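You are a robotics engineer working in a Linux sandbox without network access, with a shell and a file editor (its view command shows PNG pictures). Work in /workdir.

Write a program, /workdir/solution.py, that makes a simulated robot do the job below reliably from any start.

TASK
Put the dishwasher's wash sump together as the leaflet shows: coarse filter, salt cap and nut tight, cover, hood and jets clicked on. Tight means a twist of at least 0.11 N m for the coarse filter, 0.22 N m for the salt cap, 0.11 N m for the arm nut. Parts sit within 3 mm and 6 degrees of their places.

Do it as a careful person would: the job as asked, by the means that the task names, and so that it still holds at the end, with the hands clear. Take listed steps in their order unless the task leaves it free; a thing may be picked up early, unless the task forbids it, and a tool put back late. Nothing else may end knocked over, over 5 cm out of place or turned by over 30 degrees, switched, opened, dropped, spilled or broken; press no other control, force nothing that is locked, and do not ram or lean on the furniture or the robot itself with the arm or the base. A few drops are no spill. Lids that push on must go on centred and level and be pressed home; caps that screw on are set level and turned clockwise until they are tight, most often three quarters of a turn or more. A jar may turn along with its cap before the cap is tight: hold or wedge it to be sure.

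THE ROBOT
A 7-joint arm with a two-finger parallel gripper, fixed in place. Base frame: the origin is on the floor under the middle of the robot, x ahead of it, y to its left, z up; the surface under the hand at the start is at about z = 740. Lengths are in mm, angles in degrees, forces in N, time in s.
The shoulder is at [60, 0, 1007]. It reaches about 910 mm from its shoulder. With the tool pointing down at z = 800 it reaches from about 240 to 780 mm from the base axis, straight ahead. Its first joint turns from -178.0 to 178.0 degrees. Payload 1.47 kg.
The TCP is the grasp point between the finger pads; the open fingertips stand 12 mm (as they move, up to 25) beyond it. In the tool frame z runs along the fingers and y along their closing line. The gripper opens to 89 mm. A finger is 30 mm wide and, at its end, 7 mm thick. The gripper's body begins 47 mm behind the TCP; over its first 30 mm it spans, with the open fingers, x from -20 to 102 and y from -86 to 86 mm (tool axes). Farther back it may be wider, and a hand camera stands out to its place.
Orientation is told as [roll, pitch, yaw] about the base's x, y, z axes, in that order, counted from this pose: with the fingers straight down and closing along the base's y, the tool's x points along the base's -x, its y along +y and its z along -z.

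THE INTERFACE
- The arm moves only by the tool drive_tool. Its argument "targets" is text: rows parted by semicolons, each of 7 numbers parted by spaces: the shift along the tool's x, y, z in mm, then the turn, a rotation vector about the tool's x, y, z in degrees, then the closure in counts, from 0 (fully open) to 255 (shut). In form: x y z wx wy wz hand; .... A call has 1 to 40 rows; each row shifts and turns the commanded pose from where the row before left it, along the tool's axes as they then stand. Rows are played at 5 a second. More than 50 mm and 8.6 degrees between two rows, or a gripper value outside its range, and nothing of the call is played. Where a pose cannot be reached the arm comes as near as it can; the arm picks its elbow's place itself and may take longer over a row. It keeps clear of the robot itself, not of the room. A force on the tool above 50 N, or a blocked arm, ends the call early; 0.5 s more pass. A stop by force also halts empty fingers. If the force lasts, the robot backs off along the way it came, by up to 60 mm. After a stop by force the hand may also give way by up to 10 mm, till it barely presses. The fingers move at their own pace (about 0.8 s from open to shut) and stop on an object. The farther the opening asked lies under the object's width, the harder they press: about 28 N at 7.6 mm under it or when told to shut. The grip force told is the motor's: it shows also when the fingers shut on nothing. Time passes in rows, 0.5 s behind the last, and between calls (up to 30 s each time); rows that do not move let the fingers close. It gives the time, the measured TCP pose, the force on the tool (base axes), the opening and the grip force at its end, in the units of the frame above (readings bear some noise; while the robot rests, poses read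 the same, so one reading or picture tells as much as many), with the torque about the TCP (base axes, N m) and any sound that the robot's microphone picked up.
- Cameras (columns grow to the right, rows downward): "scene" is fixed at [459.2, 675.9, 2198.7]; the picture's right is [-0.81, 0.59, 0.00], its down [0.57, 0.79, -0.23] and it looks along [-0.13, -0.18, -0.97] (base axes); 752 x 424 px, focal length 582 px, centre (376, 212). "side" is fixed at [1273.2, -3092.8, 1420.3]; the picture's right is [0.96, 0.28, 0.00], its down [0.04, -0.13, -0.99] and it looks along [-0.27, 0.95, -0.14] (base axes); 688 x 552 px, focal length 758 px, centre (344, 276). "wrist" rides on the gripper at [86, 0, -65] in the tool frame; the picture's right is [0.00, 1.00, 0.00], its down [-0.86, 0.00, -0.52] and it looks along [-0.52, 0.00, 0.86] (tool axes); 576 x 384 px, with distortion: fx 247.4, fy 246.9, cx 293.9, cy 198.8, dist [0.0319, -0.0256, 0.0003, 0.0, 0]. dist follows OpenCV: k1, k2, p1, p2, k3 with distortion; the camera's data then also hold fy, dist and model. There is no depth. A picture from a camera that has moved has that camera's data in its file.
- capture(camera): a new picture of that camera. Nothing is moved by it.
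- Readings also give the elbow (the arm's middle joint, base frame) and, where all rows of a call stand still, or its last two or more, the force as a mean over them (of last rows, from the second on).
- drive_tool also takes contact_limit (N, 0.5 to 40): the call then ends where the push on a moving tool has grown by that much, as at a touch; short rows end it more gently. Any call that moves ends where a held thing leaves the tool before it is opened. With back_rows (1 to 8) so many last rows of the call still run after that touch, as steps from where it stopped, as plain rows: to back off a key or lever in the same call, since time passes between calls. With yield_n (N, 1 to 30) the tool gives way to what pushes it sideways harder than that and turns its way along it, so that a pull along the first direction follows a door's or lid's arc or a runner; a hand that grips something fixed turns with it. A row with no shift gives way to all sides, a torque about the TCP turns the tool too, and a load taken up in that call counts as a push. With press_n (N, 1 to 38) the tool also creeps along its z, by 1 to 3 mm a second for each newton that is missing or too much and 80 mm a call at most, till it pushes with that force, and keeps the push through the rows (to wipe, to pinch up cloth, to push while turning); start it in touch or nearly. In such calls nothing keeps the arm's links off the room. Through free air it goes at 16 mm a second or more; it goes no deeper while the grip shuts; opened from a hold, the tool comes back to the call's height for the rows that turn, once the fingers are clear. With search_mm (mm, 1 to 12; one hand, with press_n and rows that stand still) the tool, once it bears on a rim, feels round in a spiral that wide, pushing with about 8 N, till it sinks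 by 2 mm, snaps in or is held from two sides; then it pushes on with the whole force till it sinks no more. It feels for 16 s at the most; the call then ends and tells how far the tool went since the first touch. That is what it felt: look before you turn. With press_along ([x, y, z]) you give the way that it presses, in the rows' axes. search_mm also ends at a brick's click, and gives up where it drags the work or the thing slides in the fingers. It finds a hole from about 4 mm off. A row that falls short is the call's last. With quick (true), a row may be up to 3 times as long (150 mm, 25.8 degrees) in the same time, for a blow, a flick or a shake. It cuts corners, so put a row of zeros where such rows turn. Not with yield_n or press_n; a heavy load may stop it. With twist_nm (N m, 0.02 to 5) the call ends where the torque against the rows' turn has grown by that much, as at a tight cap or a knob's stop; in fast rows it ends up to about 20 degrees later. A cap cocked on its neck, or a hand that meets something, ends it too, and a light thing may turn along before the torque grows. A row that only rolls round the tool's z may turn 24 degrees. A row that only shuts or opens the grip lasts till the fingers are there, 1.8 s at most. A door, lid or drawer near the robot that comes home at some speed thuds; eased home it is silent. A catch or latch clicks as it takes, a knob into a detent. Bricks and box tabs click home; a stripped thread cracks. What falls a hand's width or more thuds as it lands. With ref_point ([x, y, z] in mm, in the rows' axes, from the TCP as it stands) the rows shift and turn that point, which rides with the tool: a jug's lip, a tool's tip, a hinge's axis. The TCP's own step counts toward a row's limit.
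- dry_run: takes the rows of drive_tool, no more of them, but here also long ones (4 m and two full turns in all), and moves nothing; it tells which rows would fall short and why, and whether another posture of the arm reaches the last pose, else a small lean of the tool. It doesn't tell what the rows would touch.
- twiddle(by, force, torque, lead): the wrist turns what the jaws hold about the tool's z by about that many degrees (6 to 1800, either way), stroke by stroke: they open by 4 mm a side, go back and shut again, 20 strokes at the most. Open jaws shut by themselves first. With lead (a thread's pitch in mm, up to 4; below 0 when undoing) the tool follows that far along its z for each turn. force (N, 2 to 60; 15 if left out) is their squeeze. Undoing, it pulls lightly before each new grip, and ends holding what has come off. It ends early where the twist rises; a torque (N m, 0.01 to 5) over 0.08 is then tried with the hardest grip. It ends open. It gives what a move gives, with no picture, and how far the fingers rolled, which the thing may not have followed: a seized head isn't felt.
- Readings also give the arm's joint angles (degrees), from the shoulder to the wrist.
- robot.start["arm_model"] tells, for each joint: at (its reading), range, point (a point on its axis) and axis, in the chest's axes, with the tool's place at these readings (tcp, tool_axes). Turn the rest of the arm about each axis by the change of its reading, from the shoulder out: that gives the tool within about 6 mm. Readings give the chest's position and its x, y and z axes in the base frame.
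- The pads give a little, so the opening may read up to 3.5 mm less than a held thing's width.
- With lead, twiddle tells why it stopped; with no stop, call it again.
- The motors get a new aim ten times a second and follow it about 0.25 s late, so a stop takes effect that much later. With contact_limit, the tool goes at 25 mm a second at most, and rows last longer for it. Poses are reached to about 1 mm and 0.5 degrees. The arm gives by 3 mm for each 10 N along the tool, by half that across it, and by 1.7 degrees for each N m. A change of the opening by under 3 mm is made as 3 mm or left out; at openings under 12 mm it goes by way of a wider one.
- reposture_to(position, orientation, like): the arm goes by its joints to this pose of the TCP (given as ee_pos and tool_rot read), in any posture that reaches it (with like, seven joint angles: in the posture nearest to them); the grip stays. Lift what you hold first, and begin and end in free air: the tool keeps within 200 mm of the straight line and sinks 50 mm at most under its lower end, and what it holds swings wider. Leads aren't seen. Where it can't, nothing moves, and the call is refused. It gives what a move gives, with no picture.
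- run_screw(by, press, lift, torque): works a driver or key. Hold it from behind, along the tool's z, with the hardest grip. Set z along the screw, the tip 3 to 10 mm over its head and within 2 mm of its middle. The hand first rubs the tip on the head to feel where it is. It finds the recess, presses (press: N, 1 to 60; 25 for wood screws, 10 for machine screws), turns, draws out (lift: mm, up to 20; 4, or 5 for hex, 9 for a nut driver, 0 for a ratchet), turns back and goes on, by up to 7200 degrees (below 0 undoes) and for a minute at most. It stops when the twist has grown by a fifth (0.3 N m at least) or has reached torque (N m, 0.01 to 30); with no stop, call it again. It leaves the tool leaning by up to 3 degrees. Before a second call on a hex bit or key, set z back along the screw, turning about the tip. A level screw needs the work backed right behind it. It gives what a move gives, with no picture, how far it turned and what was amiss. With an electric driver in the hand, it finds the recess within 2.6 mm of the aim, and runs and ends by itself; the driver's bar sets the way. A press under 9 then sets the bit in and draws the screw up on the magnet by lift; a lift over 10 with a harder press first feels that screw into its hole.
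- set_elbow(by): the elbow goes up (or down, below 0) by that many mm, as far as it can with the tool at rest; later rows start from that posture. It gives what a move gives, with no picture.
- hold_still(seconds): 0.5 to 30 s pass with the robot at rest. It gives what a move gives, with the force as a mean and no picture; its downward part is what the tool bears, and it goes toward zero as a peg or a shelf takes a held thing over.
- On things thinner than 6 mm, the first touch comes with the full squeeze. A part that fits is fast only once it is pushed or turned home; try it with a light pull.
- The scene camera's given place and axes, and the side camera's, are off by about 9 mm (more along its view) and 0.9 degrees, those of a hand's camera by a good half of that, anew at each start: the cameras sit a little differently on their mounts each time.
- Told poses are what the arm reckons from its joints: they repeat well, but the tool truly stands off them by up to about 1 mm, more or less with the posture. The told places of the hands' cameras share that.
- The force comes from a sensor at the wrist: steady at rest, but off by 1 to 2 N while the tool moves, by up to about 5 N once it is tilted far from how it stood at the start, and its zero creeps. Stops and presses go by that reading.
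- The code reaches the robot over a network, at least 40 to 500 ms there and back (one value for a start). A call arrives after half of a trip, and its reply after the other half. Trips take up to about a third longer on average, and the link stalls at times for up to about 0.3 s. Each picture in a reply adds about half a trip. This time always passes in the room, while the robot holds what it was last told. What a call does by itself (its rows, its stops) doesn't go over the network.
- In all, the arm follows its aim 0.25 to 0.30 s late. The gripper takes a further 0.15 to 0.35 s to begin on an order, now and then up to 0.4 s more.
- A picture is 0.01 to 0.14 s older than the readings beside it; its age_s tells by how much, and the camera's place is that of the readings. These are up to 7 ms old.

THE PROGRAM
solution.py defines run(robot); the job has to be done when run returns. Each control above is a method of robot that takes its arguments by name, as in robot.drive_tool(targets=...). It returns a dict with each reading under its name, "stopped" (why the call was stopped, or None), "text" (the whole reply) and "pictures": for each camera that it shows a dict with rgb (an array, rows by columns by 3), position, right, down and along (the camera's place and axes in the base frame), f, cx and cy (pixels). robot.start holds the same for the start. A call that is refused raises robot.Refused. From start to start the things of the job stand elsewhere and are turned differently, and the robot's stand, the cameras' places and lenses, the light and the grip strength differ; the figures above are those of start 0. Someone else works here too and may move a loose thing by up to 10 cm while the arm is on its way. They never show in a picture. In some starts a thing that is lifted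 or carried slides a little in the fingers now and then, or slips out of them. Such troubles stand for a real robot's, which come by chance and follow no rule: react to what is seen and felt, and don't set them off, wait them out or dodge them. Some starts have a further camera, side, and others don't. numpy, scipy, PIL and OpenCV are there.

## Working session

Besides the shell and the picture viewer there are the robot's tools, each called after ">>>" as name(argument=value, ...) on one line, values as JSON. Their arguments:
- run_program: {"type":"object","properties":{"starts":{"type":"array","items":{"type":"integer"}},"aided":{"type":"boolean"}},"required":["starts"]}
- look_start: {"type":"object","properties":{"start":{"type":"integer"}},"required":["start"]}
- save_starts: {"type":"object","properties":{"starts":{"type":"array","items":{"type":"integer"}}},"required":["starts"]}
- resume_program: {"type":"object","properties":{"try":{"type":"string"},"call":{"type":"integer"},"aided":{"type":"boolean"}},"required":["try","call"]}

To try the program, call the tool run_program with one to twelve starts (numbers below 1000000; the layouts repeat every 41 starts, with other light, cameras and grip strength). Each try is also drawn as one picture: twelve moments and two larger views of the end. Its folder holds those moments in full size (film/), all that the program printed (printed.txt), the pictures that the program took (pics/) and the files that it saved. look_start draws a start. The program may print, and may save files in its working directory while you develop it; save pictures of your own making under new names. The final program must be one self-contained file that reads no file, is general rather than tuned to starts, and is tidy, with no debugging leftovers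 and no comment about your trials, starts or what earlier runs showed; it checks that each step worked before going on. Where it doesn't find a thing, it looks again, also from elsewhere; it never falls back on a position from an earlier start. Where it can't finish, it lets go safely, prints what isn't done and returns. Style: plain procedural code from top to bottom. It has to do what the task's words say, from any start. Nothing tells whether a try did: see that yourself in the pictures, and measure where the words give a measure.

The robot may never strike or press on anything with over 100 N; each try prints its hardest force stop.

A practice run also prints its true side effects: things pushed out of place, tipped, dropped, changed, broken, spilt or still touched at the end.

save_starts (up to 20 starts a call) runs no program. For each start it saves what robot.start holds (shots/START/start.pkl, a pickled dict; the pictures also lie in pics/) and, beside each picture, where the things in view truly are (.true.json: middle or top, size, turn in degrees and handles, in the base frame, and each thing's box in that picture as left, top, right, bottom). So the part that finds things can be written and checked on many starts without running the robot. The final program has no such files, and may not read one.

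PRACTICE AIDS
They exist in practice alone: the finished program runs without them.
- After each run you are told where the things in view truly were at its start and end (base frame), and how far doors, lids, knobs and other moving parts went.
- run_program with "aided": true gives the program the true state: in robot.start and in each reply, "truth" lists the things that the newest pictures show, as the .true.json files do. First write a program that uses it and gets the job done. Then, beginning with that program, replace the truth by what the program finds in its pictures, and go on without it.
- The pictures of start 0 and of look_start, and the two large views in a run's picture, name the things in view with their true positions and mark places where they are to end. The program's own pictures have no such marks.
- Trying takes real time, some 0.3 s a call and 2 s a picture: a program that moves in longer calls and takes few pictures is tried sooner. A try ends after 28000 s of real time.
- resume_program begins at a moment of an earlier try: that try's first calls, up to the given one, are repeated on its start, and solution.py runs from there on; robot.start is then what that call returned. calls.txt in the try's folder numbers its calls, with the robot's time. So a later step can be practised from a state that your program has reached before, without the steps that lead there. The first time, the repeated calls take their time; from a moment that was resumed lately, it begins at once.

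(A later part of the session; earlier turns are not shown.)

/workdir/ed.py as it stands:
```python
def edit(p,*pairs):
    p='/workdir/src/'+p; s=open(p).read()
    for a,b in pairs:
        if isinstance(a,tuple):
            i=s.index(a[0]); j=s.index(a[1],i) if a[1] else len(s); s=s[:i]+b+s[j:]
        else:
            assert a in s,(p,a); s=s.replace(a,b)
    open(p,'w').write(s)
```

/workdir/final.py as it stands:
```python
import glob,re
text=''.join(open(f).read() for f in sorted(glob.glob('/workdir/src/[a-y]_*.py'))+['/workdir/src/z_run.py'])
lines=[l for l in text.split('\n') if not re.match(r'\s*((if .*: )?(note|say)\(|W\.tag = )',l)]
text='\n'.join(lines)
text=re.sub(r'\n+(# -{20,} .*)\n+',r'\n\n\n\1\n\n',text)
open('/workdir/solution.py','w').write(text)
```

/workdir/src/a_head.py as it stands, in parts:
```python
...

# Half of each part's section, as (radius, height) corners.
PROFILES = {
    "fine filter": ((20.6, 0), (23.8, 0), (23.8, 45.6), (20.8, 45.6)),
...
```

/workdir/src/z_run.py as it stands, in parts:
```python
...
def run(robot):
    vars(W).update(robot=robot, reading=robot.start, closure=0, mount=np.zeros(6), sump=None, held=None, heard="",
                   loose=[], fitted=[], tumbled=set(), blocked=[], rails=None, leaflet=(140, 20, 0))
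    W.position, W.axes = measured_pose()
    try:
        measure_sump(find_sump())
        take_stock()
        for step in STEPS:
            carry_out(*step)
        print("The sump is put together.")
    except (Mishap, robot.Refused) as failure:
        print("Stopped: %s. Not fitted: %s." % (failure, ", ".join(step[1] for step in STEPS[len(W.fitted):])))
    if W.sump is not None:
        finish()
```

>>> run_program(starts=[1,17,18,14,12,27], aided=true)

```text
start 1: the program ran to its end; ended at 459 s after 266 calls; force stops 0; side effects: none; picture: runs/040_start1/film.png
truly, at the start (base frame, mm): fine filter middle [293.0, 705.0, 763.0], turned 156.0 degrees; filter plate middle [155.0, 549.0, 749.0], turned 87.0 degrees; pump impeller middle [334.0, 641.0, 757.0], turned -24.0 degrees; pump seal middle [577.0, 339.0, 751.0], turned -44.0 degrees; check valve middle [526.0, 119.0, 756.0], turned 81.0 degrees; salt seal middle [518.0, 278.0, 751.0], turned -44.0 degrees; bearing ring middle [466.0, 224.0, 751.0], turned -44.0 degrees; spray arm middle [334.0, 343.0, 752.0], turned -41.0 degrees; coarse filter middle [430.0, 597.0, 764.0], turned 24.0 degrees; pump cover middle [238.0, 652.0, 753.0], turned 52.0 degrees; valve hood middle [702.0, 355.0, 754.0], turned 69.0 degrees; salt cap middle [524.0, 513.0, 750.0], turned 124.0 degrees; arm nut middle [683.0, 252.0, 749.0], turned -104.0 degrees; spray jet middle [627.0, 260.0, 748.0], turned 141.0 degrees; spray jet middle [443.0, 168.0, 748.0], turned -161.0 degrees; ring rest middle [522.0, 281.0, 744.0], turned -44.0 degrees
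truly, at the end (base frame, mm): fine filter middle [293.0, 705.0, 763.0], turned 156.0 degrees; filter plate middle [155.0, 549.0, 749.0], turned 87.0 degrees; pump impeller middle [334.0, 641.0, 757.0], turned -24.0 degrees; pump seal middle [577.0, 339.0, 751.0], turned -44.0 degrees; check valve middle [526.0, 119.0, 756.0], turned 81.0 degrees; salt seal middle [518.0, 278.0, 751.0], turned -44.0 degrees; spray arm middle [455.0, 445.0, 840.0], turned -45.0 degrees; coarse filter middle [430.0, 597.0, 764.0], turned 24.0 degrees; pump cover middle [238.0, 652.0, 753.0], turned 52.0 degrees; valve hood middle [702.0, 355.0, 754.0], turned 69.0 degrees; salt cap middle [524.0, 513.0, 750.0], turned 124.0 degrees; arm nut middle [455.0, 445.0, 856.0], turned -36.0 degrees; spray jet middle [547.0, 355.0, 852.0], turned 102.0 degrees; spray jet middle [364.0, 535.0, 852.0], turned -131.0 degrees; spray jet middle [404.0, 496.0, 852.0], turned -167.0 degrees; ring rest middle [522.0, 281.0, 744.0], turned -44.0 degrees
The arm nut is tight: 0.19 N m after 2153 degrees.
The sump is put together.

start 17: the program ran to its end; ended at 599 s after 310 calls; force stops 0; side effects: none; picture: runs/040_start17/film.png
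truly, at the start (base frame, mm): fine filter middle [365.0, 656.0, 763.0], turned -170.0 degrees; filter plate middle [98.0, 586.0, 749.0], turned 28.0 degrees; pump impeller middle [236.0, 558.0, 757.0], turned 179.0 degrees; pump seal middle [639.0, 363.0, 751.0], turned -45.0 degrees; check valve middle [550.0, 528.0, 756.0], turned -139.0 degrees; salt seal middle [578.0, 303.0, 751.0], turned -45.0 degrees; bearing ring middle [525.0, 250.0, 751.0], turned -45.0 degrees; spray arm middle [250.0, 370.0, 752.0], turned -46.0 degrees; coarse filter middle [323.0, 786.0, 764.0], turned 8.0 degrees; pump cover middle [180.0, 659.0, 753.0], turned 69.0 degrees; valve hood middle [522.0, 351.0, 754.0], turned -147.0 degrees; salt cap middle [619.0, 241.0, 750.0], turned 146.0 degrees; arm nut middle [471.0, 319.0, 749.0], turned 6.0 degrees; spray jet middle [286.0, 424.0, 748.0], turned -7.0 degrees; spray jet middle [421.0, 278.0, 748.0], turned -178.0 degrees; spray jet middle [481.0, 211.0, 748.0], turned -55.0 degrees
truly, at the end (base frame, mm): fine filter middle [365.0, 656.0, 763.0], turned -170.0 degrees; filter plate middle [98.0, 586.0, 749.0], turned 28.0 degrees; pump impeller middle [236.0, 558.0, 757.0], turned 179.0 degrees; pump seal middle [639.0, 363.0, 751.0], turned -45.0 degrees; check valve middle [550.0, 528.0, 756.0], turned -139.0 degrees; salt seal middle [578.0, 303.0, 751.0], turned -45.0 degrees; spray arm middle [420.0, 481.0, 840.0], turned -43.0 degrees; coarse filter middle [323.0, 786.0, 764.0], turned 8.0 degrees; pump cover middle [180.0, 659.0, 753.0], turned 69.0 degrees; valve hood middle [522.0, 351.0, 754.0], turned -147.0 degrees; salt cap middle [619.0, 241.0, 750.0], turned 146.0 degrees; arm nut middle [420.0, 481.0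, 856.0], turned -86.0 degrees; spray jet middle [327.0, 568.0, 852.0], turned -94.0 degrees; spray jet middle [368.0, 530.0, 852.0], turned 14.0 degrees; spray jet middle [514.0, 393.0, 852.0], turned 25.0 degrees; ring rest middle [582.0, 306.0, 744.0], turned -45.0 degrees
Trying again: the spray arm slipped out of the fingers.
The arm nut is tight: 0.19 N m after 2170 degrees.
The sump is put together.

start 18: the program ran to its end; ended at 549 s after 300 calls; force stops 0; side effects: none; picture: runs/040_start18/film.png
truly, at the start (base frame, mm): fine filter middle [313.0, 675.0, 763.0], turned -7.0 degrees; filter plate middle [248.0, 526.0, 749.0], turned 143.0 degrees; pump impeller middle [235.0, 703.0, 757.0], turned 153.0 degrees; pump seal middle [674.0, 327.0, 751.0], turned -45.0 degrees; check valve middle [686.0, 232.0, 756.0], turned 50.0 degrees; salt seal middle [614.0, 267.0, 751.0], turned -45.0 degrees; bearing ring middle [561.0, 214.0, 751.0], turned -45.0 degrees; spray arm middle [313.0, 311.0, 752.0], turned -43.0 degrees; coarse filter middle [394.0, 618.0, 764.0], turned -174.0 degrees; pump cover middle [161.0, 602.0, 753.0], turned -131.0 degrees; valve hood middle [526.0, 268.0, 754.0], turned 90.0 degrees; salt cap middle [471.0, 541.0, 750.0], turned 128.0 degrees; arm nut middle [598.0, 146.0, 749.0], turned 24.0 degrees; spray jet middle [537.0, 489.0, 748.0], turned 119.0 degrees; spray jet middle [519.0, 167.0, 748.0], turned 68.0 degrees; spray jet middle [368.0, 352.0, 748.0], turned -26.0 degrees
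truly, at the end (base frame, mm): fine filter middle [313.0, 675.0, 763.0], turned -7.0 degrees; filter plate middle [248.0, 526.0, 749.0], turned 143.0 degrees; pump impeller middle [235.0, 703.0, 757.0], turned 153.0 degrees; pump seal middle [674.0, 327.0, 751.0], turned -45.0 degrees; check valve middle [686.0, 232.0, 756.0], turned 50.0 degrees; salt seal middle [614.0, 267.0, 751.0], turned -45.0 degrees; spray arm middle [456.0, 445.0, 840.0], turned -43.0 degrees; coarse filter middle [394.0, 618.0, 764.0], turned -174.0 degrees; pump cover middle [161.0, 602.0, 753.0], turned -131.0 degrees; valve hood middle [526.0, 268.0, 754.0], turned 90.0 degrees; salt cap middle [471.0, 541.0, 750.0], turned 128.0 degrees; arm nut middle [455.0, 445.0, 856.0], turned 68.0 degrees; spray jet middle [362.0, 532.0, 852.0], turned 135.0 degrees; spray jet middle [403.0, 494.0, 852.0], turned -34.0 degrees; spray jet middle [549.0, 358.0, 852.0], turned 62.0 degrees; ring rest middle [617.0, 271.0, 744.0], turned -45.0 degrees
The arm nut is tight: 0.19 N m after 2158 degrees.
Trying again: the fingers missed the spray jet.
The sump is put together.

start 14: the program ran to its end; ended at 466 s after 270 calls; force stops 0; side effects: none; picture: runs/040_start14/film.png
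truly, at the start (base frame, mm): fine filter middle [549.0, 290.0, 763.0], turned 94.0 degrees; filter plate middle [353.0, 270.0, 749.0], turned 89.0 degrees; pump impeller middle [581.0, 0.0, 757.0], turned -76.0 degrees; pump seal middle [537.0, -235.0, 751.0], turned -98.0 degrees; salt seal middle [452.0, -224.0, 751.0], turned -98.0 degrees; bearing ring middle [378.0, -214.0, 751.0], turned -98.0 degrees; spray arm middle [324.0, -4.0, 752.0], turned 86.0 degrees; coarse filter middle [496.0, 181.0, 764.0], turned -75.0 degrees; pump cover middle [646.0, 302.0, 753.0], turned -24.0 degrees; valve hood middle [395.0, -152.0, 754.0], turned -39.0 degrees; salt cap middle [582.0, -93.0, 750.0], turned 178.0 degrees; arm nut middle [517.0, -312.0, 749.0], turned 17.0 degrees; spray jet middle [609.0, -311.0, 748.0], turned 17.0 degrees; spray jet middle [391.0, -304.0, 748.0], turned -126.0 degrees; ring rest middle [457.0, -224.0, 744.0], turned -98.0 degrees; sump leaflet middle [744.0, -1.0, 873.0], turned -93.0 degrees
truly, at the end (base frame, mm): fine filter middle [549.0, 290.0, 763.0], turned 94.0 degrees; filter plate middle [353.0, 270.0, 749.0], turned 89.0 degrees; pump impeller middle [581.0, 0.0, 757.0], turned -76.0 degrees; pump seal middle [537.0, -235.0, 751.0], turned -98.0 degrees; check valve middle [264.0, 46.0, 756.0], turned 141.0 degrees; salt seal middle [452.0, -224.0, 751.0], turned -98.0 degrees; spray arm middle [487.0, -7.0, 840.0], turned -90.0 degrees; coarse filter middle [496.0, 181.0, 764.0], turned -75.0 degrees; pump cover middle [646.0, 302.0, 753.0], turned -24.0 degrees; valve hood middle [395.0, -152.0, 754.0], turned -39.0 degrees; salt cap middle [582.0, -93.0, 750.0], turned 178.0 degrees; arm nut middle [487.0,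 -7.0, 856.0], turned 79.0 degrees; spray jet middle [486.0, 121.0, 852.0], turned 16.0 degrees; spray jet middle [488.0, -135.0, 852.0], turned -115.0 degrees; spray jet middle [487.0, 65.0, 852.0], turned -160.0 degrees; sump leaflet middle [744.0, -1.0, 873.0], turned -93.0 degrees
The arm nut is tight: 0.19 N m after 2153 degrees.
The sump is put together.

start 12: the program ran to its end; ended at 549 s after 319 calls; force stops 0; side effects: none; picture: runs/040_start12/film.png
truly, at the start (base frame, mm): fine filter middle [209.0, 592.0, 763.0], turned 48.0 degrees; filter plate middle [129.0, 520.0, 749.0], turned -53.0 degrees; pump impeller middle [123.0, 650.0, 757.0], turned -168.0 degrees; pump seal middle [618.0, 330.0, 751.0], turned -63.0 degrees; check valve middle [470.0, 323.0, 756.0], turned 40.0 degrees; salt seal middle [542.0, 291.0, 751.0], turned -63.0 degrees; bearing ring middle [475.0, 257.0, 751.0], turned -63.0 degrees; spray arm middle [248.0, 324.0, 752.0], turned -38.0 degrees; coarse filter middle [344.0, 603.0, 764.0], turned 80.0 degrees; pump cover middle [270.0, 667.0, 753.0], turned 73.0 degrees; valve hood middle [457.0, 184.0, 754.0], turned 129.0 degrees; salt cap middle [546.0, 434.0, 750.0], turned -120.0 degrees; arm nut middle [470.0, 94.0, 749.0], turned 71.0 degrees; spray jet middle [409.0, 143.0, 748.0], turned 101.0 degrees; spray jet middle [626.0, 229.0, 748.0], turned 84.0 degrees; spray jet middle [665.0, 387.0, 748.0], turned -128.0 degrees
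truly, at the end (base frame, mm): fine filter middle [209.0, 592.0, 763.0], turned 48.0 degrees; filter plate middle [129.0, 520.0, 749.0], turned -53.0 degrees; pump impeller middle [123.0, 650.0, 757.0], turned -168.0 degrees; pump seal middle [618.0, 330.0, 751.0], turned -63.0 degrees; check valve middle [470.0, 323.0, 756.0], turned 40.0 degrees; salt seal middle [542.0, 291.0, 751.0], turned -63.0 degrees; spray arm middle [385.0, 445.0, 840.0], turned -45.0 degrees; coarse filter middle [344.0, 603.0, 764.0], turned 80.0 degrees; pump cover middle [270.0, 667.0, 753.0], turned 73.0 degrees; valve hood middle [457.0, 184.0, 754.0], turned 129.0 degrees; salt cap middle [546.0, 434.0, 750.0], turned -120.0 degrees; arm nut middle [385.0, 445.0, 856.0], turned -22.0 degrees; spray jet middle [294.0, 535.0, 852.0], turned 161.0 degrees; spray jet middle [476.0, 355.0, 852.0], turned 87.0 degrees; spray jet middle [334.0, 496.0, 852.0], turned 59.0 degrees; ring rest middle [547.0, 293.0, 744.0], turned -63.0 degrees
The arm nut is tight: 0.19 N m after 2156 degrees.
Trying again: the fingers missed the spray jet.
The sump is put together.

start 27: the program ran to its end; ended at 560 s after 323 calls; force stops 0; side effects: none; picture: runs/040_start27/film.png
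truly, at the start (base frame, mm): fine filter middle [207.0, 668.0, 763.0], turned -52.0 degrees; filter plate middle [86.0, 512.0, 749.0], turned -36.0 degrees; pump impeller middle [290.0, 717.0, 757.0], turned -17.0 degrees; pump seal middle [663.0, 361.0, 751.0], turned -50.0 degrees; check valve middle [438.0, 105.0, 756.0], turned -124.0 degrees; salt seal middle [599.0, 306.0, 751.0], turned -50.0 degrees; bearing ring middle [541.0, 258.0, 751.0], turned -50.0 degrees; spray arm middle [227.0, 298.0, 752.0], turned 139.0 degrees; coarse filter middle [240.0, 772.0, 764.0], turned 36.0 degrees; pump cover middle [163.0, 605.0, 753.0], turned -23.0 degrees; valve hood middle [534.0, 387.0, 754.0], turned -103.0 degrees; salt cap middle [315.0, 629.0, 750.0], turned -68.0 degrees; arm nut middle [478.0, 168.0, 749.0], turned -114.0 degrees; spray jet middle [620.0, 408.0, 748.0], turned 16.0 degrees; spray jet middle [695.0, 437.0, 748.0], turned -90.0 degrees; spray jet middle [286.0, 331.0, 748.0], turned 58.0 degrees
truly, at the end (base frame, mm): fine filter middle [207.0, 668.0, 763.0], turned -52.0 degrees; filter plate middle [86.0, 512.0, 749.0], turned -36.0 degrees; pump impeller middle [290.0, 717.0, 757.0], turned -17.0 degrees; pump seal middle [663.0, 361.0, 751.0], turned -50.0 degrees; check valve middle [438.0, 105.0, 756.0], turned -124.0 degrees; salt seal middle [599.0, 306.0, 751.0], turned -50.0 degrees; spray arm middle [385.0, 445.0, 840.0], turned -45.0 degrees; coarse filter middle [240.0, 772.0, 764.0], turned 36.0 degrees; pump cover middle [163.0, 605.0, 753.0], turned -23.0 degrees; valve hood middle [534.0, 387.0, 754.0], turned -103.0 degrees; salt cap middle [315.0, 629.0, 750.0], turned -68.0 degrees; arm nut middle [385.0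, 445.0, 856.0], turned -49.0 degrees; spray jet middle [476.0, 355.0, 852.0], turned -4.0 degrees; spray jet middle [294.0, 535.0, 852.0], turned -159.0 degrees; spray jet middle [334.0, 496.0, 852.0], turned -132.0 degrees; ring rest middle [602.0, 309.0, 744.0], turned -50.0 degrees
The arm nut is tight: 0.19 N m after 2168 degrees.
The sump is put together.
```

```bash
cd /workdir; for r in runs/040_*; do echo $r; grep "arm yaw\|squared\|STOP.*push" $r/notes.txt | cut -c1-120 | tail -12; done
```

```text
runs/040_start1
[180] arm yaw 90.5 0.43 TRUE[ 0.5 -0.3 -0. ] t0 y91
[334] arm yaw 90.8 0.35 TRUE[ 0.5 -0.3 -0. ] t0 y91
3.5:15 [358] squared 1.0 90.2 [-0.7  0.6  4. ]
[384] arm yaw 89.4 0.29 TRUE[ 0.5  0.7 -0. ] t0 y91
8.8:15 [404] squared -1.2 89.8 [-0.4  0.5  3.9]
[425] arm yaw 90.3 0.29 TRUE[ 0.5 -0.3 -0. ] t0 y91
4.3:14 [449] squared 0.3 89.8 [-1.5  0.9  4.3]
runs/040_start12
[216] arm yaw 89.2 0.47 TRUE[-0.3  1.9 -0. ] t0 y90
[421] arm yaw 89.7 0.28 TRUE[-0.3  1.9 -0. ] t0 y90
3.7:15 [445] squared -0.2 89.9 [-0.7  0.6  4.4]
[470] arm yaw 90.9 0.31 TRUE[-0.3  1.9 -0. ] t0 y90
4.8:14 [492] squared 0.3 90.5 [-1.8  2.4  2.2]
[518] arm yaw 90.6 0.39 TRUE[-0.3  0.9 -0. ] t0 y90
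3.7:15 [541] squared 0.6 90.2 [-1.9  1.6  3.7]
runs/040_start14
[198] arm yaw 90.3 0.35 TRUE[0.  0.2 0. ] t0 y91
[348] arm yaw 91.7 0.32 TRUE[0.  0.2 0. ] t0 y91
4.4:13 [371] squared 1.6 90.1 [0.7 0.5 4.4]
[397] arm yaw 89.0 0.3 TRUE[0.  1.2 0. ] t0 y90
9.3:13 [413] squared -1.3 90.3 [ 0.7 -0.5  2.5]
[437] arm yaw 90.5 0.3 TRUE[0.  0.2 0. ] t0 y90
4.4:14 [458] squared 0.4 89.9 [-0.1  1.3  4.6]
runs/040_start17
[272] arm yaw 89.8 0.4 TRUE[0.6 0.1 0. ] t0 y89
[464] arm yaw 89.7 0.26 TRUE[0.6 0.1 0. ] t0 y89
4.8:14 [490] squared -0.2 89.8 [-0.6  0.4  3.7]
[513] arm yaw 89.1 0.27 TRUE[-0.4  1.1  0. ] t0 y91
8.0:13 [539] squared -1.8 89.7 [-0.1  1.   3.2]
[564] arm yaw 90.6 0.23 TRUE[-0.4  1.1  0. ] t0 y90
4.0:14 [589] squared 0.6 90.1 [-1.9  1.5  2.9]
runs/040_start18
[200] arm yaw 91.3 0.46 TRUE[ 2. -0. -0.] t0 y91
[417] arm yaw 91.1 0.38 TRUE[ 2. -0. -0.] t0 y91
4.5:14 [444] squared 1.4 90.2 [ 0.4 -0.8  4.2]
[468] arm yaw 88.7 0.26 TRUE[ 1. -0. -0.] t0 y90
9.2:14 [492] squared -1.3 90.1 [-0.9  0.1  3.4]
[512] arm yaw 90.4 0.35 TRUE[ 1. -1. -0.] t0 y90
4.6:13 [539] squared 0.2 89.9 [-1.4  0.4  4.2]
runs/040_start27
[222] arm yaw 89.8 0.41 TRUE[0.  0.1 0. ] t0 y90
[434] arm yaw 89.0 0.32 TRUE[0.  0.1 0. ] t0 y90
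3.3:14 [457] squared -0.6 90.0 [-1.4  0.6  4.8]
[482] arm yaw 88.7 0.29 TRUE[1.  1.1 0. ] t0 y90
9.5:14 [505] squared -1.5 90.3 [0.1 0.6 2.3]
[525] arm yaw 89.5 0.26 TRUE[1.  0.1 0. ] t0 y90
4.4:15 [550] squared -0.9 89.9 [0.2 0.2 4.5]
```

```bash
cd /workdir; python - <<'E'
from ed import edit
edit('z_run.py',('leaflet=(140, 20, 0))','leaflet=LEAFLET_UNSEEN)'))
edit('a_head.py',('''
# Half of each part's section''','''LEAFLET_UNSEEN = (140, 20, 0)       # till it has been seen, the hand keeps clear of it as if it stood this near

# Half of each part's section'''))
E
python final.py; python lint.py; python -m pyflakes solution.py; python -c "import solution"; grep -n "note(\|say(\|W.tag\|truth\|open(\|pickle" solution.py; sed -n 30,44p solution.py; tail -18 solution.py; cp solution.py old/final_041.py; md5sum solution.py
```

```text
unused globals ['run']
long []
    "salt": (37.8, -75.4, 43.3, 16.8),
    "tower": (33.8, -16.8, 84.1, 13.1),
}

# What the hand keeps clear of: the bosses, as radius and height, and blocks in the sump's frame,
# as the ranges of u and v, the height, and the spacing of the points that stand for them.
COLUMNS = (("bowl", 50, 43), ("pump", 27, 22), ("pump", 22, 33), ("valve", 14, 31), ("salt", 26, 26), ("salt", 22, 43),
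           ("tower", 13.5, 84), ("tower", 7, 105), ("tower", 4.5, 118))
BLOCKS = (
    (-75.5, 75.5, -110.5, 110.5, 12, 7), (33, 57, -132, 132, 8, 10),        # the sump's base and its clamps
    (-700, 300, 390, 391, 560, 25),                                         # the wall
    (-66, 142, -490, -372, 30, 14), (-54, 94, -478, -384, 80, 14),          # the neighbouring kit
    (-54, 94, -465, -395, 113, 14), (-190, -105, -450, -366, 20, 14),
)
LEAFLET_UNSEEN = (140, 20, 0)       # till it has been seen, the hand keeps clear of it as if it stood this near
        except (Mishap, W.robot.Refused):
            continue


def run(robot):
    vars(W).update(robot=robot, reading=robot.start, closure=0, mount=np.zeros(6), sump=None, held=None, heard="",
                   loose=[], fitted=[], tumbled=set(), blocked=[], rails=None, leaflet=LEAFLET_UNSEEN)
    W.position, W.axes = measured_pose()
    try:
        measure_sump(find_sump())
        take_stock()
        for step in STEPS:
            carry_out(*step)
        print("The sump is put together.")
    except (Mishap, robot.Refused) as failure:
        print("Stopped: %s. Not fitted: %s." % (failure, ", ".join(step[1] for step in STEPS[len(W.fitted):])))
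    if W.sump is not None:
        finish()
d82b48423a142f3d3bdf4f60967eec47  solution.py
python3.13: No module named pyflakes
```

>>> run_program(starts=[30,31,32,33,34,35,36,37,38,39])

```text
start 30: the program ran to its end; ended at 912 s after 582 calls; force stops 0; side effects: none; picture: runs/041_start30/film.png
truly, at the start (base frame, mm): fine filter middle [188.0, 746.0, 763.0], turned -103.0 degrees; filter plate middle [58.0, 543.0, 749.0], turned -54.0 degrees; pump impeller middle [372.0, 552.0, 757.0], turned -95.0 degrees; pump seal middle [584.0, 349.0, 751.0], turned -48.0 degrees; check valve middle [373.0, 170.0, 756.0], turned 145.0 degrees; salt seal middle [521.0, 292.0, 751.0], turned -48.0 degrees; spray arm middle [258.0, 330.0, 752.0], turned -46.0 degrees; coarse filter middle [441.0, 504.0, 764.0], turned 138.0 degrees; pump cover middle [273.0, 650.0, 753.0], turned -46.0 degrees; valve hood middle [202.0, 296.0, 754.0], turned 106.0 degrees; salt cap middle [443.0, 347.0, 750.0], turned -66.0 degrees; arm nut middle [625.0, 410.0, 749.0], turned 11.0 degrees; spray jet middle [510.0, 365.0, 748.0], turned -50.0 degrees
truly, at the end (base frame, mm): fine filter middle [275.0, 507.0, 775.0], turned -6.0 degrees; filter plate middle [276.0, 506.0, 788.0], turned -69.0 degrees; spray arm middle [350.0, 481.0, 840.0], turned -44.0 degrees; coarse filter middle [275.0, 507.0, 786.0], turned 147.0 degrees; pump cover middle [301.0, 419.0, 779.0], turned -78.0 degrees; valve hood middle [339.0, 375.0, 775.0], turned 127.0 degrees; salt cap middle [394.0, 442.0, 780.0], turned -43.0 degrees; arm nut middle [349.0, 481.0, 856.0], turned -104.0 degrees; spray jet middle [257.0, 569.0, 852.0], turned -73.0 degrees; spray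 jet middle [442.0, 392.0, 852.0], turned 107.0 degrees; spray jet middle [298.0, 531.0, 852.0], turned -138.0 degrees; ring rest middle [522.0, 294.0, 744.0], turned -48.0 degrees; sump leaflet middle [500.0, 655.0, 873.0], turned -45.0 degrees; prong tip middle [506.0, 127.0, 749.0], turned -45.0 degrees; prong tip middle [471.0, 92.0, 749.0], turned -45.0 degrees
The coarse filter is tight: 0.18 N m after 350 degrees.
The salt cap is tight: 0.35 N m after 727 degrees.
The arm nut is tight: 0.19 N m after 2152 degrees.
The sump is put together.

start 31: the program ran to its end; ended at 1245 s after 658 calls; force stops 0; side effects: none; picture: runs/041_start31/film.png
truly, at the start (base frame, mm): fine filter middle [107.0, 707.0, 763.0], turned 144.0 degrees; filter plate middle [-21.0, 565.0, 749.0], turned 33.0 degrees; pump impeller middle [152.0, 759.0, 757.0], turned -140.0 degrees; pump seal middle [409.0, 290.0, 751.0], turned -35.0 degrees; salt seal middle [360.0, 220.0, 751.0], turned -35.0 degrees; spray arm middle [132.0, 377.0, 752.0], turned -45.0 degrees; coarse filter middle [228.0, 643.0, 764.0], turned 136.0 degrees; pump cover middle [99.0, 600.0, 753.0], turned -36.0 degrees; valve hood middle [298.0, 300.0, 754.0], turned 120.0 degrees; salt cap middle [324.0, 542.0, 750.0], turned 131.0 degrees; arm nut middle [391.0, 457.0, 749.0], turned 58.0 degrees; spray jet middle [535.0, 333.0, 748.0], turned 124.0 degrees; spray jet middle [91.0, 351.0, 748.0], turned 36.0 degrees; spray jet middle [141.0, 287.0, 748.0], turned 140.0 degrees
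truly, at the end (base frame, mm): fine filter middle [204.0, 507.0, 775.0], turned -122.0 degrees; filter plate middle [204.0, 508.0, 788.0], turned 5.0 degrees; spray arm middle [279.0, 480.0, 840.0], turned -45.0 degrees; coarse filter middle [204.0, 507.0, 786.0], turned 143.0 degrees; pump cover middle [231.0, 419.0, 779.0], turned -72.0 degrees; valve hood middle [268.0, 375.0, 775.0], turned 152.0 degrees; salt cap middle [323.0, 442.0, 780.0], turned 91.0 degrees; arm nut middle [279.0, 481.0, 856.0], turned -164.0 degrees; spray jet middle [370.0, 391.0, 852.0], turned 124.0 degrees; spray jet middle [187.0, 570.0, 852.0], turned 4.0 degrees; spray jet middle [227.0, 531.0, 852.0], turned 141.0 degrees; ring rest middle [363.0, 225.0, 744.0], turned -35.0 degrees; sump leaflet middle [450.0, 680.0, 873.0], turned -57.0 degrees; prong tip middle [436.0, 127.0, 749.0], turned -45.0 degrees
The coarse filter is tight: 0.19 N m after 353 degrees.
Trying again: the salt seal slipped out of the fingers.
The salt cap is tight: 0.39 N m after 731 degrees.
The arm nut is tight: 0.18 N m after 2154 degrees.
Trying again: the spray jet does not go in.
The sump is put together.

start 32: the program ran to its end; ended at 2294 s after 1149 calls; force stops 0; side effects: none; picture: runs/041_start32/film.png
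truly, at the start (base frame, mm): fine filter middle [363.0, 587.0, 763.0], turned -50.0 degrees; filter plate middle [168.0, 483.0, 749.0], turned 132.0 degrees; pump impeller middle [499.0, 455.0, 757.0], turned -150.0 degrees; pump seal middle [610.0, 273.0, 751.0], turned -49.0 degrees; check valve middle [464.0, 211.0, 756.0], turned 33.0 degrees; salt seal middle [546.0, 218.0, 751.0], turned -49.0 degrees; bearing ring middle [489.0, 169.0, 751.0], turned -49.0 degrees; spray arm middle [300.0, 297.0, 752.0], turned -50.0 degrees; coarse filter middle [408.0, 522.0, 764.0], turned -64.0 degrees; pump cover middle [287.0, 507.0, 753.0], turned 145.0 degrees; valve hood middle [493.0, 59.0, 754.0], turned -78.0 degrees; salt cap middle [588.0, 375.0, 750.0], turned 29.0 degrees; arm nut middle [619.0, 150.0, 749.0], turned 155.0 degrees; spray jet middle [450.0, 115.0, 748.0], turned -55.0 degrees; spray jet middle [591.0, 102.0, 748.0], turned 4.0 degrees; spray jet middle [542.0, 39.0, 748.0], turned 108.0 degrees
truly, at the end (base frame, mm): fine filter middle [381.0, 401.0, 775.0], turned 3.0 degrees; filter plate middle [381.0, 401.0, 788.0], turned 125.0 degrees; spray arm middle [456.0, 375.0, 840.0], turned -44.0 degrees; coarse filter middle [381.0, 401.0, 786.0], turned -59.0 degrees; pump cover middle [407.0, 313.0, 779.0], turned 100.0 degrees; valve hood middle [445.0, 269.0, 775.0], turned -32.0 degrees; salt cap middle [500.0, 336.0, 780.0], turned 106.0 degrees; arm nut middle [455.0, 375.0, 856.0], turned -131.0 degrees; spray jet middle [364.0, 464.0, 852.0], turned 15.0 degrees; spray jet middle [404.0, 425.0, 852.0], turned -149.0 degrees; spray jet middle [548.0, 286.0, 852.0], turned 119.0 degrees; ring rest middle [550.0, 221.0, 744.0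], turned -49.0 degrees; sump leaflet middle [626.0, 595.0, 873.0], turned -55.0 degrees
Trying again: the fine filter slipped out of the fingers.
Trying again: the fingers missed the fine filter.
Trying again: the fingers missed the fine filter.
Trying again: the fingers missed the fine filter.
Trying again: the fingers missed the fine filter.
Trying again: the fingers missed the fine filter.
Trying again: the fingers missed the fine filter.
Trying again: the fingers missed the fine filter.
Trying again: the fingers missed the fine filter.
Trying again: the fingers missed the fine filter.
Trying again: the filter plate slipped out of the fingers.
The coarse filter is tight: 0.20 N m after 355 degrees.
The salt cap is tight: 0.56 N m after 731 degrees.
The arm nut is tight: 0.21 N m after 2157 degrees.
The sump is put together.

start 33: the program ran to its end; ended at 953 s after 600 calls; force stops 0; side effects: none; picture: runs/041_start33/film.png
truly, at the start (base frame, mm): fine filter middle [579.0, 99.0, 763.0], turned -22.0 degrees; filter plate middle [305.0, 220.0, 749.0], turned 32.0 degrees; pump impeller middle [440.0, 142.0, 757.0], turned 33.0 degrees; pump seal middle [563.0, -286.0, 751.0], turned -90.0 degrees; check valve middle [648.0, -378.0, 756.0], turned -46.0 degrees; salt seal middle [478.0, -287.0, 751.0], turned -90.0 degrees; bearing ring middle [403.0, -287.0, 751.0], turned -90.0 degrees; spray arm middle [306.0, -24.0, 752.0], turned -91.0 degrees; coarse filter middle [564.0, 3.0, 764.0], turned 73.0 degrees; pump cover middle [486.0, 227.0, 753.0], turned -11.0 degrees; valve hood middle [602.0, -76.0, 754.0], turned 26.0 degrees; salt cap middle [572.0, -187.0, 750.0], turned -67.0 degrees; arm nut middle [287.0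, -310.0, 749.0], turned 68.0 degrees; spray jet middle [360.0, 93.0, 748.0], turned -26.0 degrees; spray jet middle [346.0, -354.0, 748.0], turned 68.0 degrees; spray jet middle [583.0, -359.0, 748.0], turned 54.0 degrees
truly, at the end (base frame, mm): fine filter middle [453.0, 15.0, 775.0], turned 92.0 degrees; filter plate middle [452.0, 15.0, 788.0], turned 2.0 degrees; pump impeller middle [409.0, -67.0, 769.0], turned -17.0 degrees; spray arm middle [487.0, -57.0, 840.0], turned -90.0 degrees; coarse filter middle [453.0, 14.0, 786.0], turned 82.0 degrees; pump cover middle [409.0, -67.0, 779.0], turned -74.0 degrees; valve hood middle [405.0, -124.0, 775.0], turned 35.0 degrees; salt cap middle [491.0, -116.0, 780.0], turned -48.0 degrees; arm nut middle [487.0, -57.0, 856.0], turned 160.0 degrees; spray jet middle [486.0, 71.0, 852.0], turned -31.0 degrees; spray jet middle [488.0, -185.0, 852.0], turned 80.0 degrees; spray jet middle [487.0, 15.0, 852.0], turned -119.0 degrees; sump leaflet middle [742.0, -93.0, 873.0], turned -88.0 degrees; ring rest middle [482.0, -287.0, 744.0], turned -89.0 degrees
The coarse filter is tight: 0.19 N m after 352 degrees.
The salt cap is tight: 0.38 N m after 731 degrees.
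The arm nut is tight: 0.18 N m after 2153 degrees.
The sump is put together.

start 34: the program ran to its end; ended at 1250 s after 642 calls; force stops 0; side effects: none; picture: runs/041_start34/film.png
truly, at the start (base frame, mm): fine filter middle [238.0, 501.0, 763.0], turned 104.0 degrees; filter plate middle [134.0, 404.0, 749.0], turned 178.0 degrees; pump impeller middle [422.0, 461.0, 757.0], turned -111.0 degrees; pump seal middle [691.0, 240.0, 751.0], turned -47.0 degrees; check valve middle [454.0, 100.0, 756.0], turned 30.0 degrees; salt seal middle [629.0, 181.0, 751.0], turned -47.0 degrees; bearing ring middle [575.0, 130.0, 751.0], turned -47.0 degrees; spray arm middle [295.0, 185.0, 752.0], turned -21.0 degrees; coarse filter middle [349.0, 512.0, 764.0], turned -42.0 degrees; pump cover middle [280.0, 624.0, 753.0], turned -45.0 degrees; valve hood middle [702.0, 167.0, 754.0], turned -134.0 degrees; salt cap middle [556.0, 220.0, 750.0], turned 152.0 degrees; arm nut middle [511.0, 63.0, 749.0], turned 6.0 degrees; spray jet middle [472.0, 156.0, 748.0], turned 131.0 degrees; spray jet middle [598.0, 89.0, 748.0], turned -114.0 degrees; spray jet middle [538.0, 332.0, 748.0], turned 76.0 degrees
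truly, at the end (base frame, mm): fine filter middle [346.0, 366.0, 775.0], turned -175.0 degrees; filter plate middle [346.0, 366.0, 788.0], turned 152.0 degrees; spray arm middle [420.0, 339.0, 840.0], turned -44.0 degrees; coarse filter middle [346.0, 366.0, 786.0], turned -40.0 degrees; pump cover middle [372.0, 277.0, 779.0], turned -85.0 degrees; valve hood middle [409.0, 234.0, 775.0], turned 48.0 degrees; salt cap middle [465.0, 301.0, 780.0], turned -179.0 degrees; arm nut middle [420.0, 339.0, 856.0], turned -89.0 degrees; spray jet middle [512.0, 250.0, 852.0], turned 116.0 degrees; spray jet middle [369.0, 390.0, 852.0], turned 84.0 degrees; spray jet middle [329.0, 429.0, 852.0], turned -5.0 degrees; sump leaflet middle [591.0, 528.0, 873.0], turned -38.0 degrees; ring rest middle [633.0, 185.0, 744.0], turned -47.0 degrees
The coarse filter is tight: 0.20 N m after 353 degrees.
Trying again: the impeller is not where it was.
The salt cap is tight: 0.53 N m after 731 degrees.
The arm nut is tight: 0.19 N m after 2151 degrees.
The sump is put together.

start 35: the program ran to its end; ended at 756 s after 447 calls; force stops 0; side effects: none; picture: runs/041_start35/film.png
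truly, at the start (base frame, mm): fine filter middle [227.0, 640.0, 763.0], turned -8.0 degrees; filter plate middle [45.0, 525.0, 749.0], turned -118.0 degrees; pump impeller middle [77.0, 688.0, 757.0], turned -110.0 degrees; pump seal middle [568.0, 363.0, 751.0], turned -45.0 degrees; check valve middle [344.0, 179.0, 756.0], turned -52.0 degrees; salt seal middle [508.0, 303.0, 751.0], turned -45.0 degrees; bearing ring middle [455.0, 250.0, 751.0], turned -45.0 degrees; spray arm middle [217.0, 349.0, 752.0], turned -53.0 degrees; coarse filter middle [480.0, 473.0, 764.0], turned -44.0 degrees; pump cover middle [143.0, 733.0, 753.0], turned 166.0 degrees; valve hood middle [526.0, 227.0, 754.0], turned 138.0 degrees; salt cap middle [693.0, 550.0, 750.0], turned -163.0 degrees; arm nut middle [613.0, 315.0, 749.0], turned 153.0 degrees; spray jet middle [519.0, 415.0, 748.0], turned 103.0 degrees; spray jet middle [392.0, 334.0, 748.0], turned -149.0 degrees; spray jet middle [430.0, 533.0, 748.0], turned -151.0 degrees
truly, at the end (base frame, mm): fine filter middle [276.0, 507.0, 775.0], turned 88.0 degrees; filter plate middle [275.0, 507.0, 788.0], turned -140.0 degrees; pump impeller middle [302.0, 419.0, 769.0], turned -154.0 degrees; salt seal middle [394.0, 442.0, 768.0], turned -18.0 degrees; bearing ring middle [455.0, 249.0, 751.0], turned -44.0 degrees; spray arm middle [140.0, 413.0, 752.0], turned -55.0 degrees; coarse filter middle [275.0, 507.0, 786.0], turned -8.0 degrees; pump cover middle [301.0, 419.0, 779.0], turned 138.0 degrees; valve hood middle [339.0, 375.0, 775.0], turned -53.0 degrees; salt cap middle [693.0, 550.0, 750.0], turned -163.0 degrees; arm nut middle [613.0, 315.0, 749.0], turned 153.0 degrees; spray jet middle [519.0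, 415.0, 748.0], turned 103.0 degrees; spray jet middle [392.0, 334.0, 748.0], turned -149.0 degrees; spray jet middle [430.0, 533.0, 748.0], turned -151.0 degrees; ring rest middle [512.0, 306.0, 744.0], turned -44.0 degrees; prong tip middle [506.0, 127.0, 749.0], turned -45.0 degrees
The coarse filter is tight: 0.19 N m after 351 degrees.
Stopped: the salt cap was not found. Not fitted: salt cap, bearing ring, spray arm, arm nut, spray jet, spray jet, spray jet.

start 36: the program ran to its end; ended at 1331 s after 792 calls; force stops 0; side effects: none; picture: runs/041_start36/film.png
truly, at the start (base frame, mm): fine filter middle [505.0, 176.0, 763.0], turned 34.0 degrees; filter plate middle [322.0, 243.0, 749.0], turned -104.0 degrees; pump impeller middle [580.0, 147.0, 757.0], turned 85.0 degrees; pump seal middle [593.0, -245.0, 751.0], turned -98.0 degrees; check valve middle [262.0, 23.0, 756.0], turned -4.0 degrees; salt seal middle [509.0, -233.0, 751.0], turned -98.0 degrees; bearing ring middle [435.0, -222.0, 751.0], turned -98.0 degrees; spray arm middle [313.0, 5.0, 752.0], turned -90.0 degrees; coarse filter middle [564.0, 50.0, 764.0], turned 111.0 degrees; pump cover middle [539.0, 270.0, 753.0], turned -98.0 degrees; valve hood middle [573.0, -125.0, 754.0], turned 23.0 degrees; salt cap middle [461.0, -314.0, 750.0], turned -87.0 degrees; arm nut middle [338.0, -315.0, 749.0], turned -93.0 degrees; spray jet middle [272.0, -253.0, 748.0], turned 47.0 degrees; spray jet middle [365.0, 48.0, 748.0], turned 143.0 degrees; spray jet middle [300.0, -196.0, 748.0], turned 37.0 degrees
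truly, at the end (base frame, mm): filter plate middle [454.0, 64.0, 788.0], turned -138.0 degrees; pump seal middle [409.0, -17.0, 764.0], turned -27.0 degrees; spray arm middle [487.0, -7.0, 840.0], turned -87.0 degrees; coarse filter middle [453.0, 64.0, 786.0], turned 121.0 degrees; pump cover middle [409.0, -17.0, 779.0], turned -153.0 degrees; valve hood middle [405.0, -74.0, 775.0], turned 43.0 degrees; salt cap middle [491.0, -66.0, 780.0], turned 140.0 degrees; arm nut middle [487.0, -7.0, 856.0], turned -180.0 degrees; spray jet middle [483.0, 65.0, 852.0], turned -99.0 degrees; spray jet middle [480.0, 121.0, 852.0], turned 118.0 degrees; spray jet middle [493.0, -134.0, 852.0], turned 49.0 degrees; sump leaflet middle [725.0, 131.0, 873.0], turned -89.0 degrees; ring rest middle [516.0, -234.0, 744.0], turned -98.0 degrees
The coarse filter is tight: 0.19 N m after 355 degrees.
The salt cap is tight: 0.36 N m after 730 degrees.
The arm nut is tight: 0.19 N m after 2155 degrees.
Trying again: the arm was stopped: stopped in row 2: the held thing left the tool; the commanded pose is now the measured one.
Stopped: the spray jet was not found. Not fitted: spray jet.

start 37: the program ran to its end; ended at 1052 s after 679 calls; force stops 0; side effects: none; picture: runs/041_start37/film.png
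truly, at the start (base frame, mm): fine filter middle [210.0, 776.0, 763.0], turned -47.0 degrees; filter plate middle [35.0, 544.0, 749.0], turned -149.0 degrees; pump seal middle [527.0, 329.0, 751.0], turned -48.0 degrees; salt seal middle [464.0, 271.0, 751.0], turned -48.0 degrees; bearing ring middle [409.0, 221.0, 751.0], turned -48.0 degrees; spray arm middle [181.0, 354.0, 752.0], turned -47.0 degrees; coarse filter middle [188.0, 579.0, 764.0], turned 54.0 degrees; pump cover middle [74.0, 656.0, 753.0], turned 50.0 degrees; valve hood middle [115.0, 308.0, 754.0], turned -17.0 degrees; salt cap middle [670.0, 371.0, 750.0], turned 150.0 degrees; arm nut middle [462.0, 377.0, 749.0], turned 157.0 degrees; spray jet middle [391.0, 475.0, 748.0], turned -2.0 degrees; spray jet middle [295.0, 180.0, 748.0], turned 142.0 degrees; spray jet middle [444.0, 188.0, 748.0], turned 165.0 degrees; plate hoop middle [550.0, 98.0, 798.0], turned 45.0 degrees; plate hoop middle [574.0, 122.0, 798.0], turned 45.0 degrees
truly, at the end (base frame, mm): fine filter middle [239.0, 472.0, 775.0], turned 39.0 degrees; filter plate middle [239.0, 472.0, 788.0], turned -172.0 degrees; pump seal middle [266.0, 383.0, 764.0], turned -2.0 degrees; spray arm middle [314.0, 445.0, 840.0], turned -44.0 degrees; coarse filter middle [240.0, 472.0, 786.0], turned 59.0 degrees; pump cover middle [266.0, 383.0, 779.0], turned 11.0 degrees; valve hood middle [303.0, 340.0, 775.0], turned -22.0 degrees; salt cap middle [359.0, 407.0, 780.0], turned 176.0 degrees; arm nut middle [314.0, 445.0, 856.0], turned -97.0 degrees; spray jet middle [262.0, 495.0, 852.0], turned -94.0 degrees; spray jet middle [406.0, 356.0, 852.0], turned 139.0 degrees; spray jet middle [222.0, 534.0, 852.0], turned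 -144.0 degrees; ring rest middle [469.0, 274.0, 744.0], turned -48.0 degrees; sump leaflet middle [482.0, 629.0, 873.0], turned -40.0 degrees
The coarse filter is tight: 0.19 N m after 351 degrees.
The salt cap is tight: 0.43 N m after 730 degrees.
The arm nut is tight: 0.23 N m after 2178 degrees.
The sump is put together.

start 38: the program ran to its end; ended at 1145 s after 658 calls; force stops 0; side effects: none; picture: runs/041_start38/film.png
truly, at the start (base frame, mm): fine filter middle [688.0, 452.0, 763.0], turned -27.0 degrees; filter plate middle [464.0, 356.0, 749.0], turned 90.0 degrees; pump impeller middle [630.0, 293.0, 757.0], turned 174.0 degrees; pump seal middle [637.0, -111.0, 751.0], turned -76.0 degrees; check valve middle [358.0, -22.0, 756.0], turned 74.0 degrees; salt seal middle [554.0, -131.0, 751.0], turned -76.0 degrees; bearing ring middle [482.0, -149.0, 751.0], turned -76.0 degrees; spray arm middle [359.0, 166.0, 752.0], turned -91.0 degrees; coarse filter middle [561.0, 391.0, 764.0], turned 4.0 degrees; pump cover middle [336.0, 382.0, 753.0], turned 59.0 degrees; valve hood middle [658.0, 3.0, 754.0], turned -46.0 degrees; salt cap middle [422.0, -35.0, 750.0], turned -144.0 degrees; arm nut middle [312.0, -58.0, 749.0], turned 106.0 degrees; spray jet middle [332.0, -161.0, 748.0], turned 141.0 degrees; spray jet middle [377.0, -162.0, 748.0], turned -130.0 degrees; spray jet middle [636.0, 176.0, 748.0], turned 136.0 degrees
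truly, at the end (base frame, mm): fine filter middle [503.0, 214.0, 775.0], turned 68.0 degrees; filter plate middle [503.0, 215.0, 788.0], turned 74.0 degrees; spray arm middle [537.0, 143.0, 840.0], turned -90.0 degrees; coarse filter middle [503.0, 214.0, 786.0], turned 1.0 degrees; pump cover middle [459.0, 133.0, 779.0], turned 1.0 degrees; valve hood middle [455.0, 76.0, 775.0], turned -18.0 degrees; salt cap middle [541.0, 84.0, 780.0], turned -161.0 degrees; arm nut middle [537.0, 143.0, 856.0], turned -176.0 degrees; spray jet middle [536.0, 215.0, 852.0], turned -5.0 degrees; spray jet middle [538.0, 15.0, 852.0], turned -123.0 degrees; spray jet middle [536.0, 271.0, 852.0], turned 140.0 degrees; sump leaflet middle [814.0, 178.0, 873.0], turned -91.0 degrees; ring rest middle [558.0, -130.0, 744.0], turned -76.0 degrees
The coarse filter is tight: 0.19 N m after 354 degrees.
Trying again: the impeller slipped out of the fingers.
Trying again: the fingers met something at the salt cap.
The salt cap is tight: 0.44 N m after 733 degrees.
The arm nut is tight: 0.19 N m after 2159 degrees.
The sump is put together.

start 39: the program ran to its end; ended at 1171 s after 644 calls; force stops 0; side effects: none; picture: runs/041_start39/film.png
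truly, at the start (base frame, mm): fine filter middle [472.0, 194.0, 763.0], turned 31.0 degrees; filter plate middle [324.0, 176.0, 749.0], turned 175.0 degrees; pump impeller middle [465.0, 117.0, 757.0], turned 102.0 degrees; pump seal middle [591.0, -305.0, 751.0], turned -91.0 degrees; check valve middle [366.0, -52.0, 756.0], turned 174.0 degrees; salt seal middle [506.0, -304.0, 751.0], turned -91.0 degrees; bearing ring middle [431.0, -303.0, 751.0], turned -91.0 degrees; spray arm middle [309.0, -42.0, 752.0], turned -87.0 degrees; coarse filter middle [580.0, -130.0, 764.0], turned -164.0 degrees; pump cover middle [356.0, 275.0, 753.0], turned 93.0 degrees; valve hood middle [311.0, -343.0, 754.0], turned 164.0 degrees; salt cap middle [423.0, -215.0, 750.0], turned 112.0 degrees; arm nut middle [381.0, -366.0, 749.0], turned -174.0 degrees; spray jet middle [457.0, -371.0, 748.0], turned -68.0 degrees; spray jet middle [356.0, -287.0, 748.0], turned -101.0 degrees; spray jet middle [290.0, -224.0, 748.0], turned 67.0 degrees
truly, at the end (base frame, mm): fine filter middle [454.0, 14.0, 775.0], turned 110.0 degrees; filter plate middle [453.0, 15.0, 788.0], turned 148.0 degrees; pump seal middle [408.0, -67.0, 764.0], turned -92.0 degrees; spray arm middle [487.0, -57.0, 840.0], turned -90.0 degrees; coarse filter middle [453.0, 14.0, 786.0], turned -144.0 degrees; pump cover middle [409.0, -67.0, 779.0], turned 35.0 degrees; valve hood middle [405.0, -124.0, 775.0], turned -142.0 degrees; salt cap middle [491.0, -116.0, 780.0], turned 94.0 degrees; arm nut middle [487.0, -57.0, 856.0], turned -123.0 degrees; spray jet middle [487.0, 15.0, 852.0], turned 119.0 degrees; spray jet middle [488.0, -185.0, 852.0], turned -88.0 degrees; spray jet middle [486.0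, 71.0, 852.0], turned 113.0 degrees; sump leaflet middle [742.0, -107.0, 873.0], turned -93.0 degrees; ring rest middle [512.0, -306.0, 744.0], turned -88.0 degrees
The coarse filter is tight: 0.19 N m after 354 degrees.
The salt cap is tight: 0.34 N m after 778 degrees.
The arm nut is tight: 0.19 N m after 2162 degrees.
The sump is put together.
```

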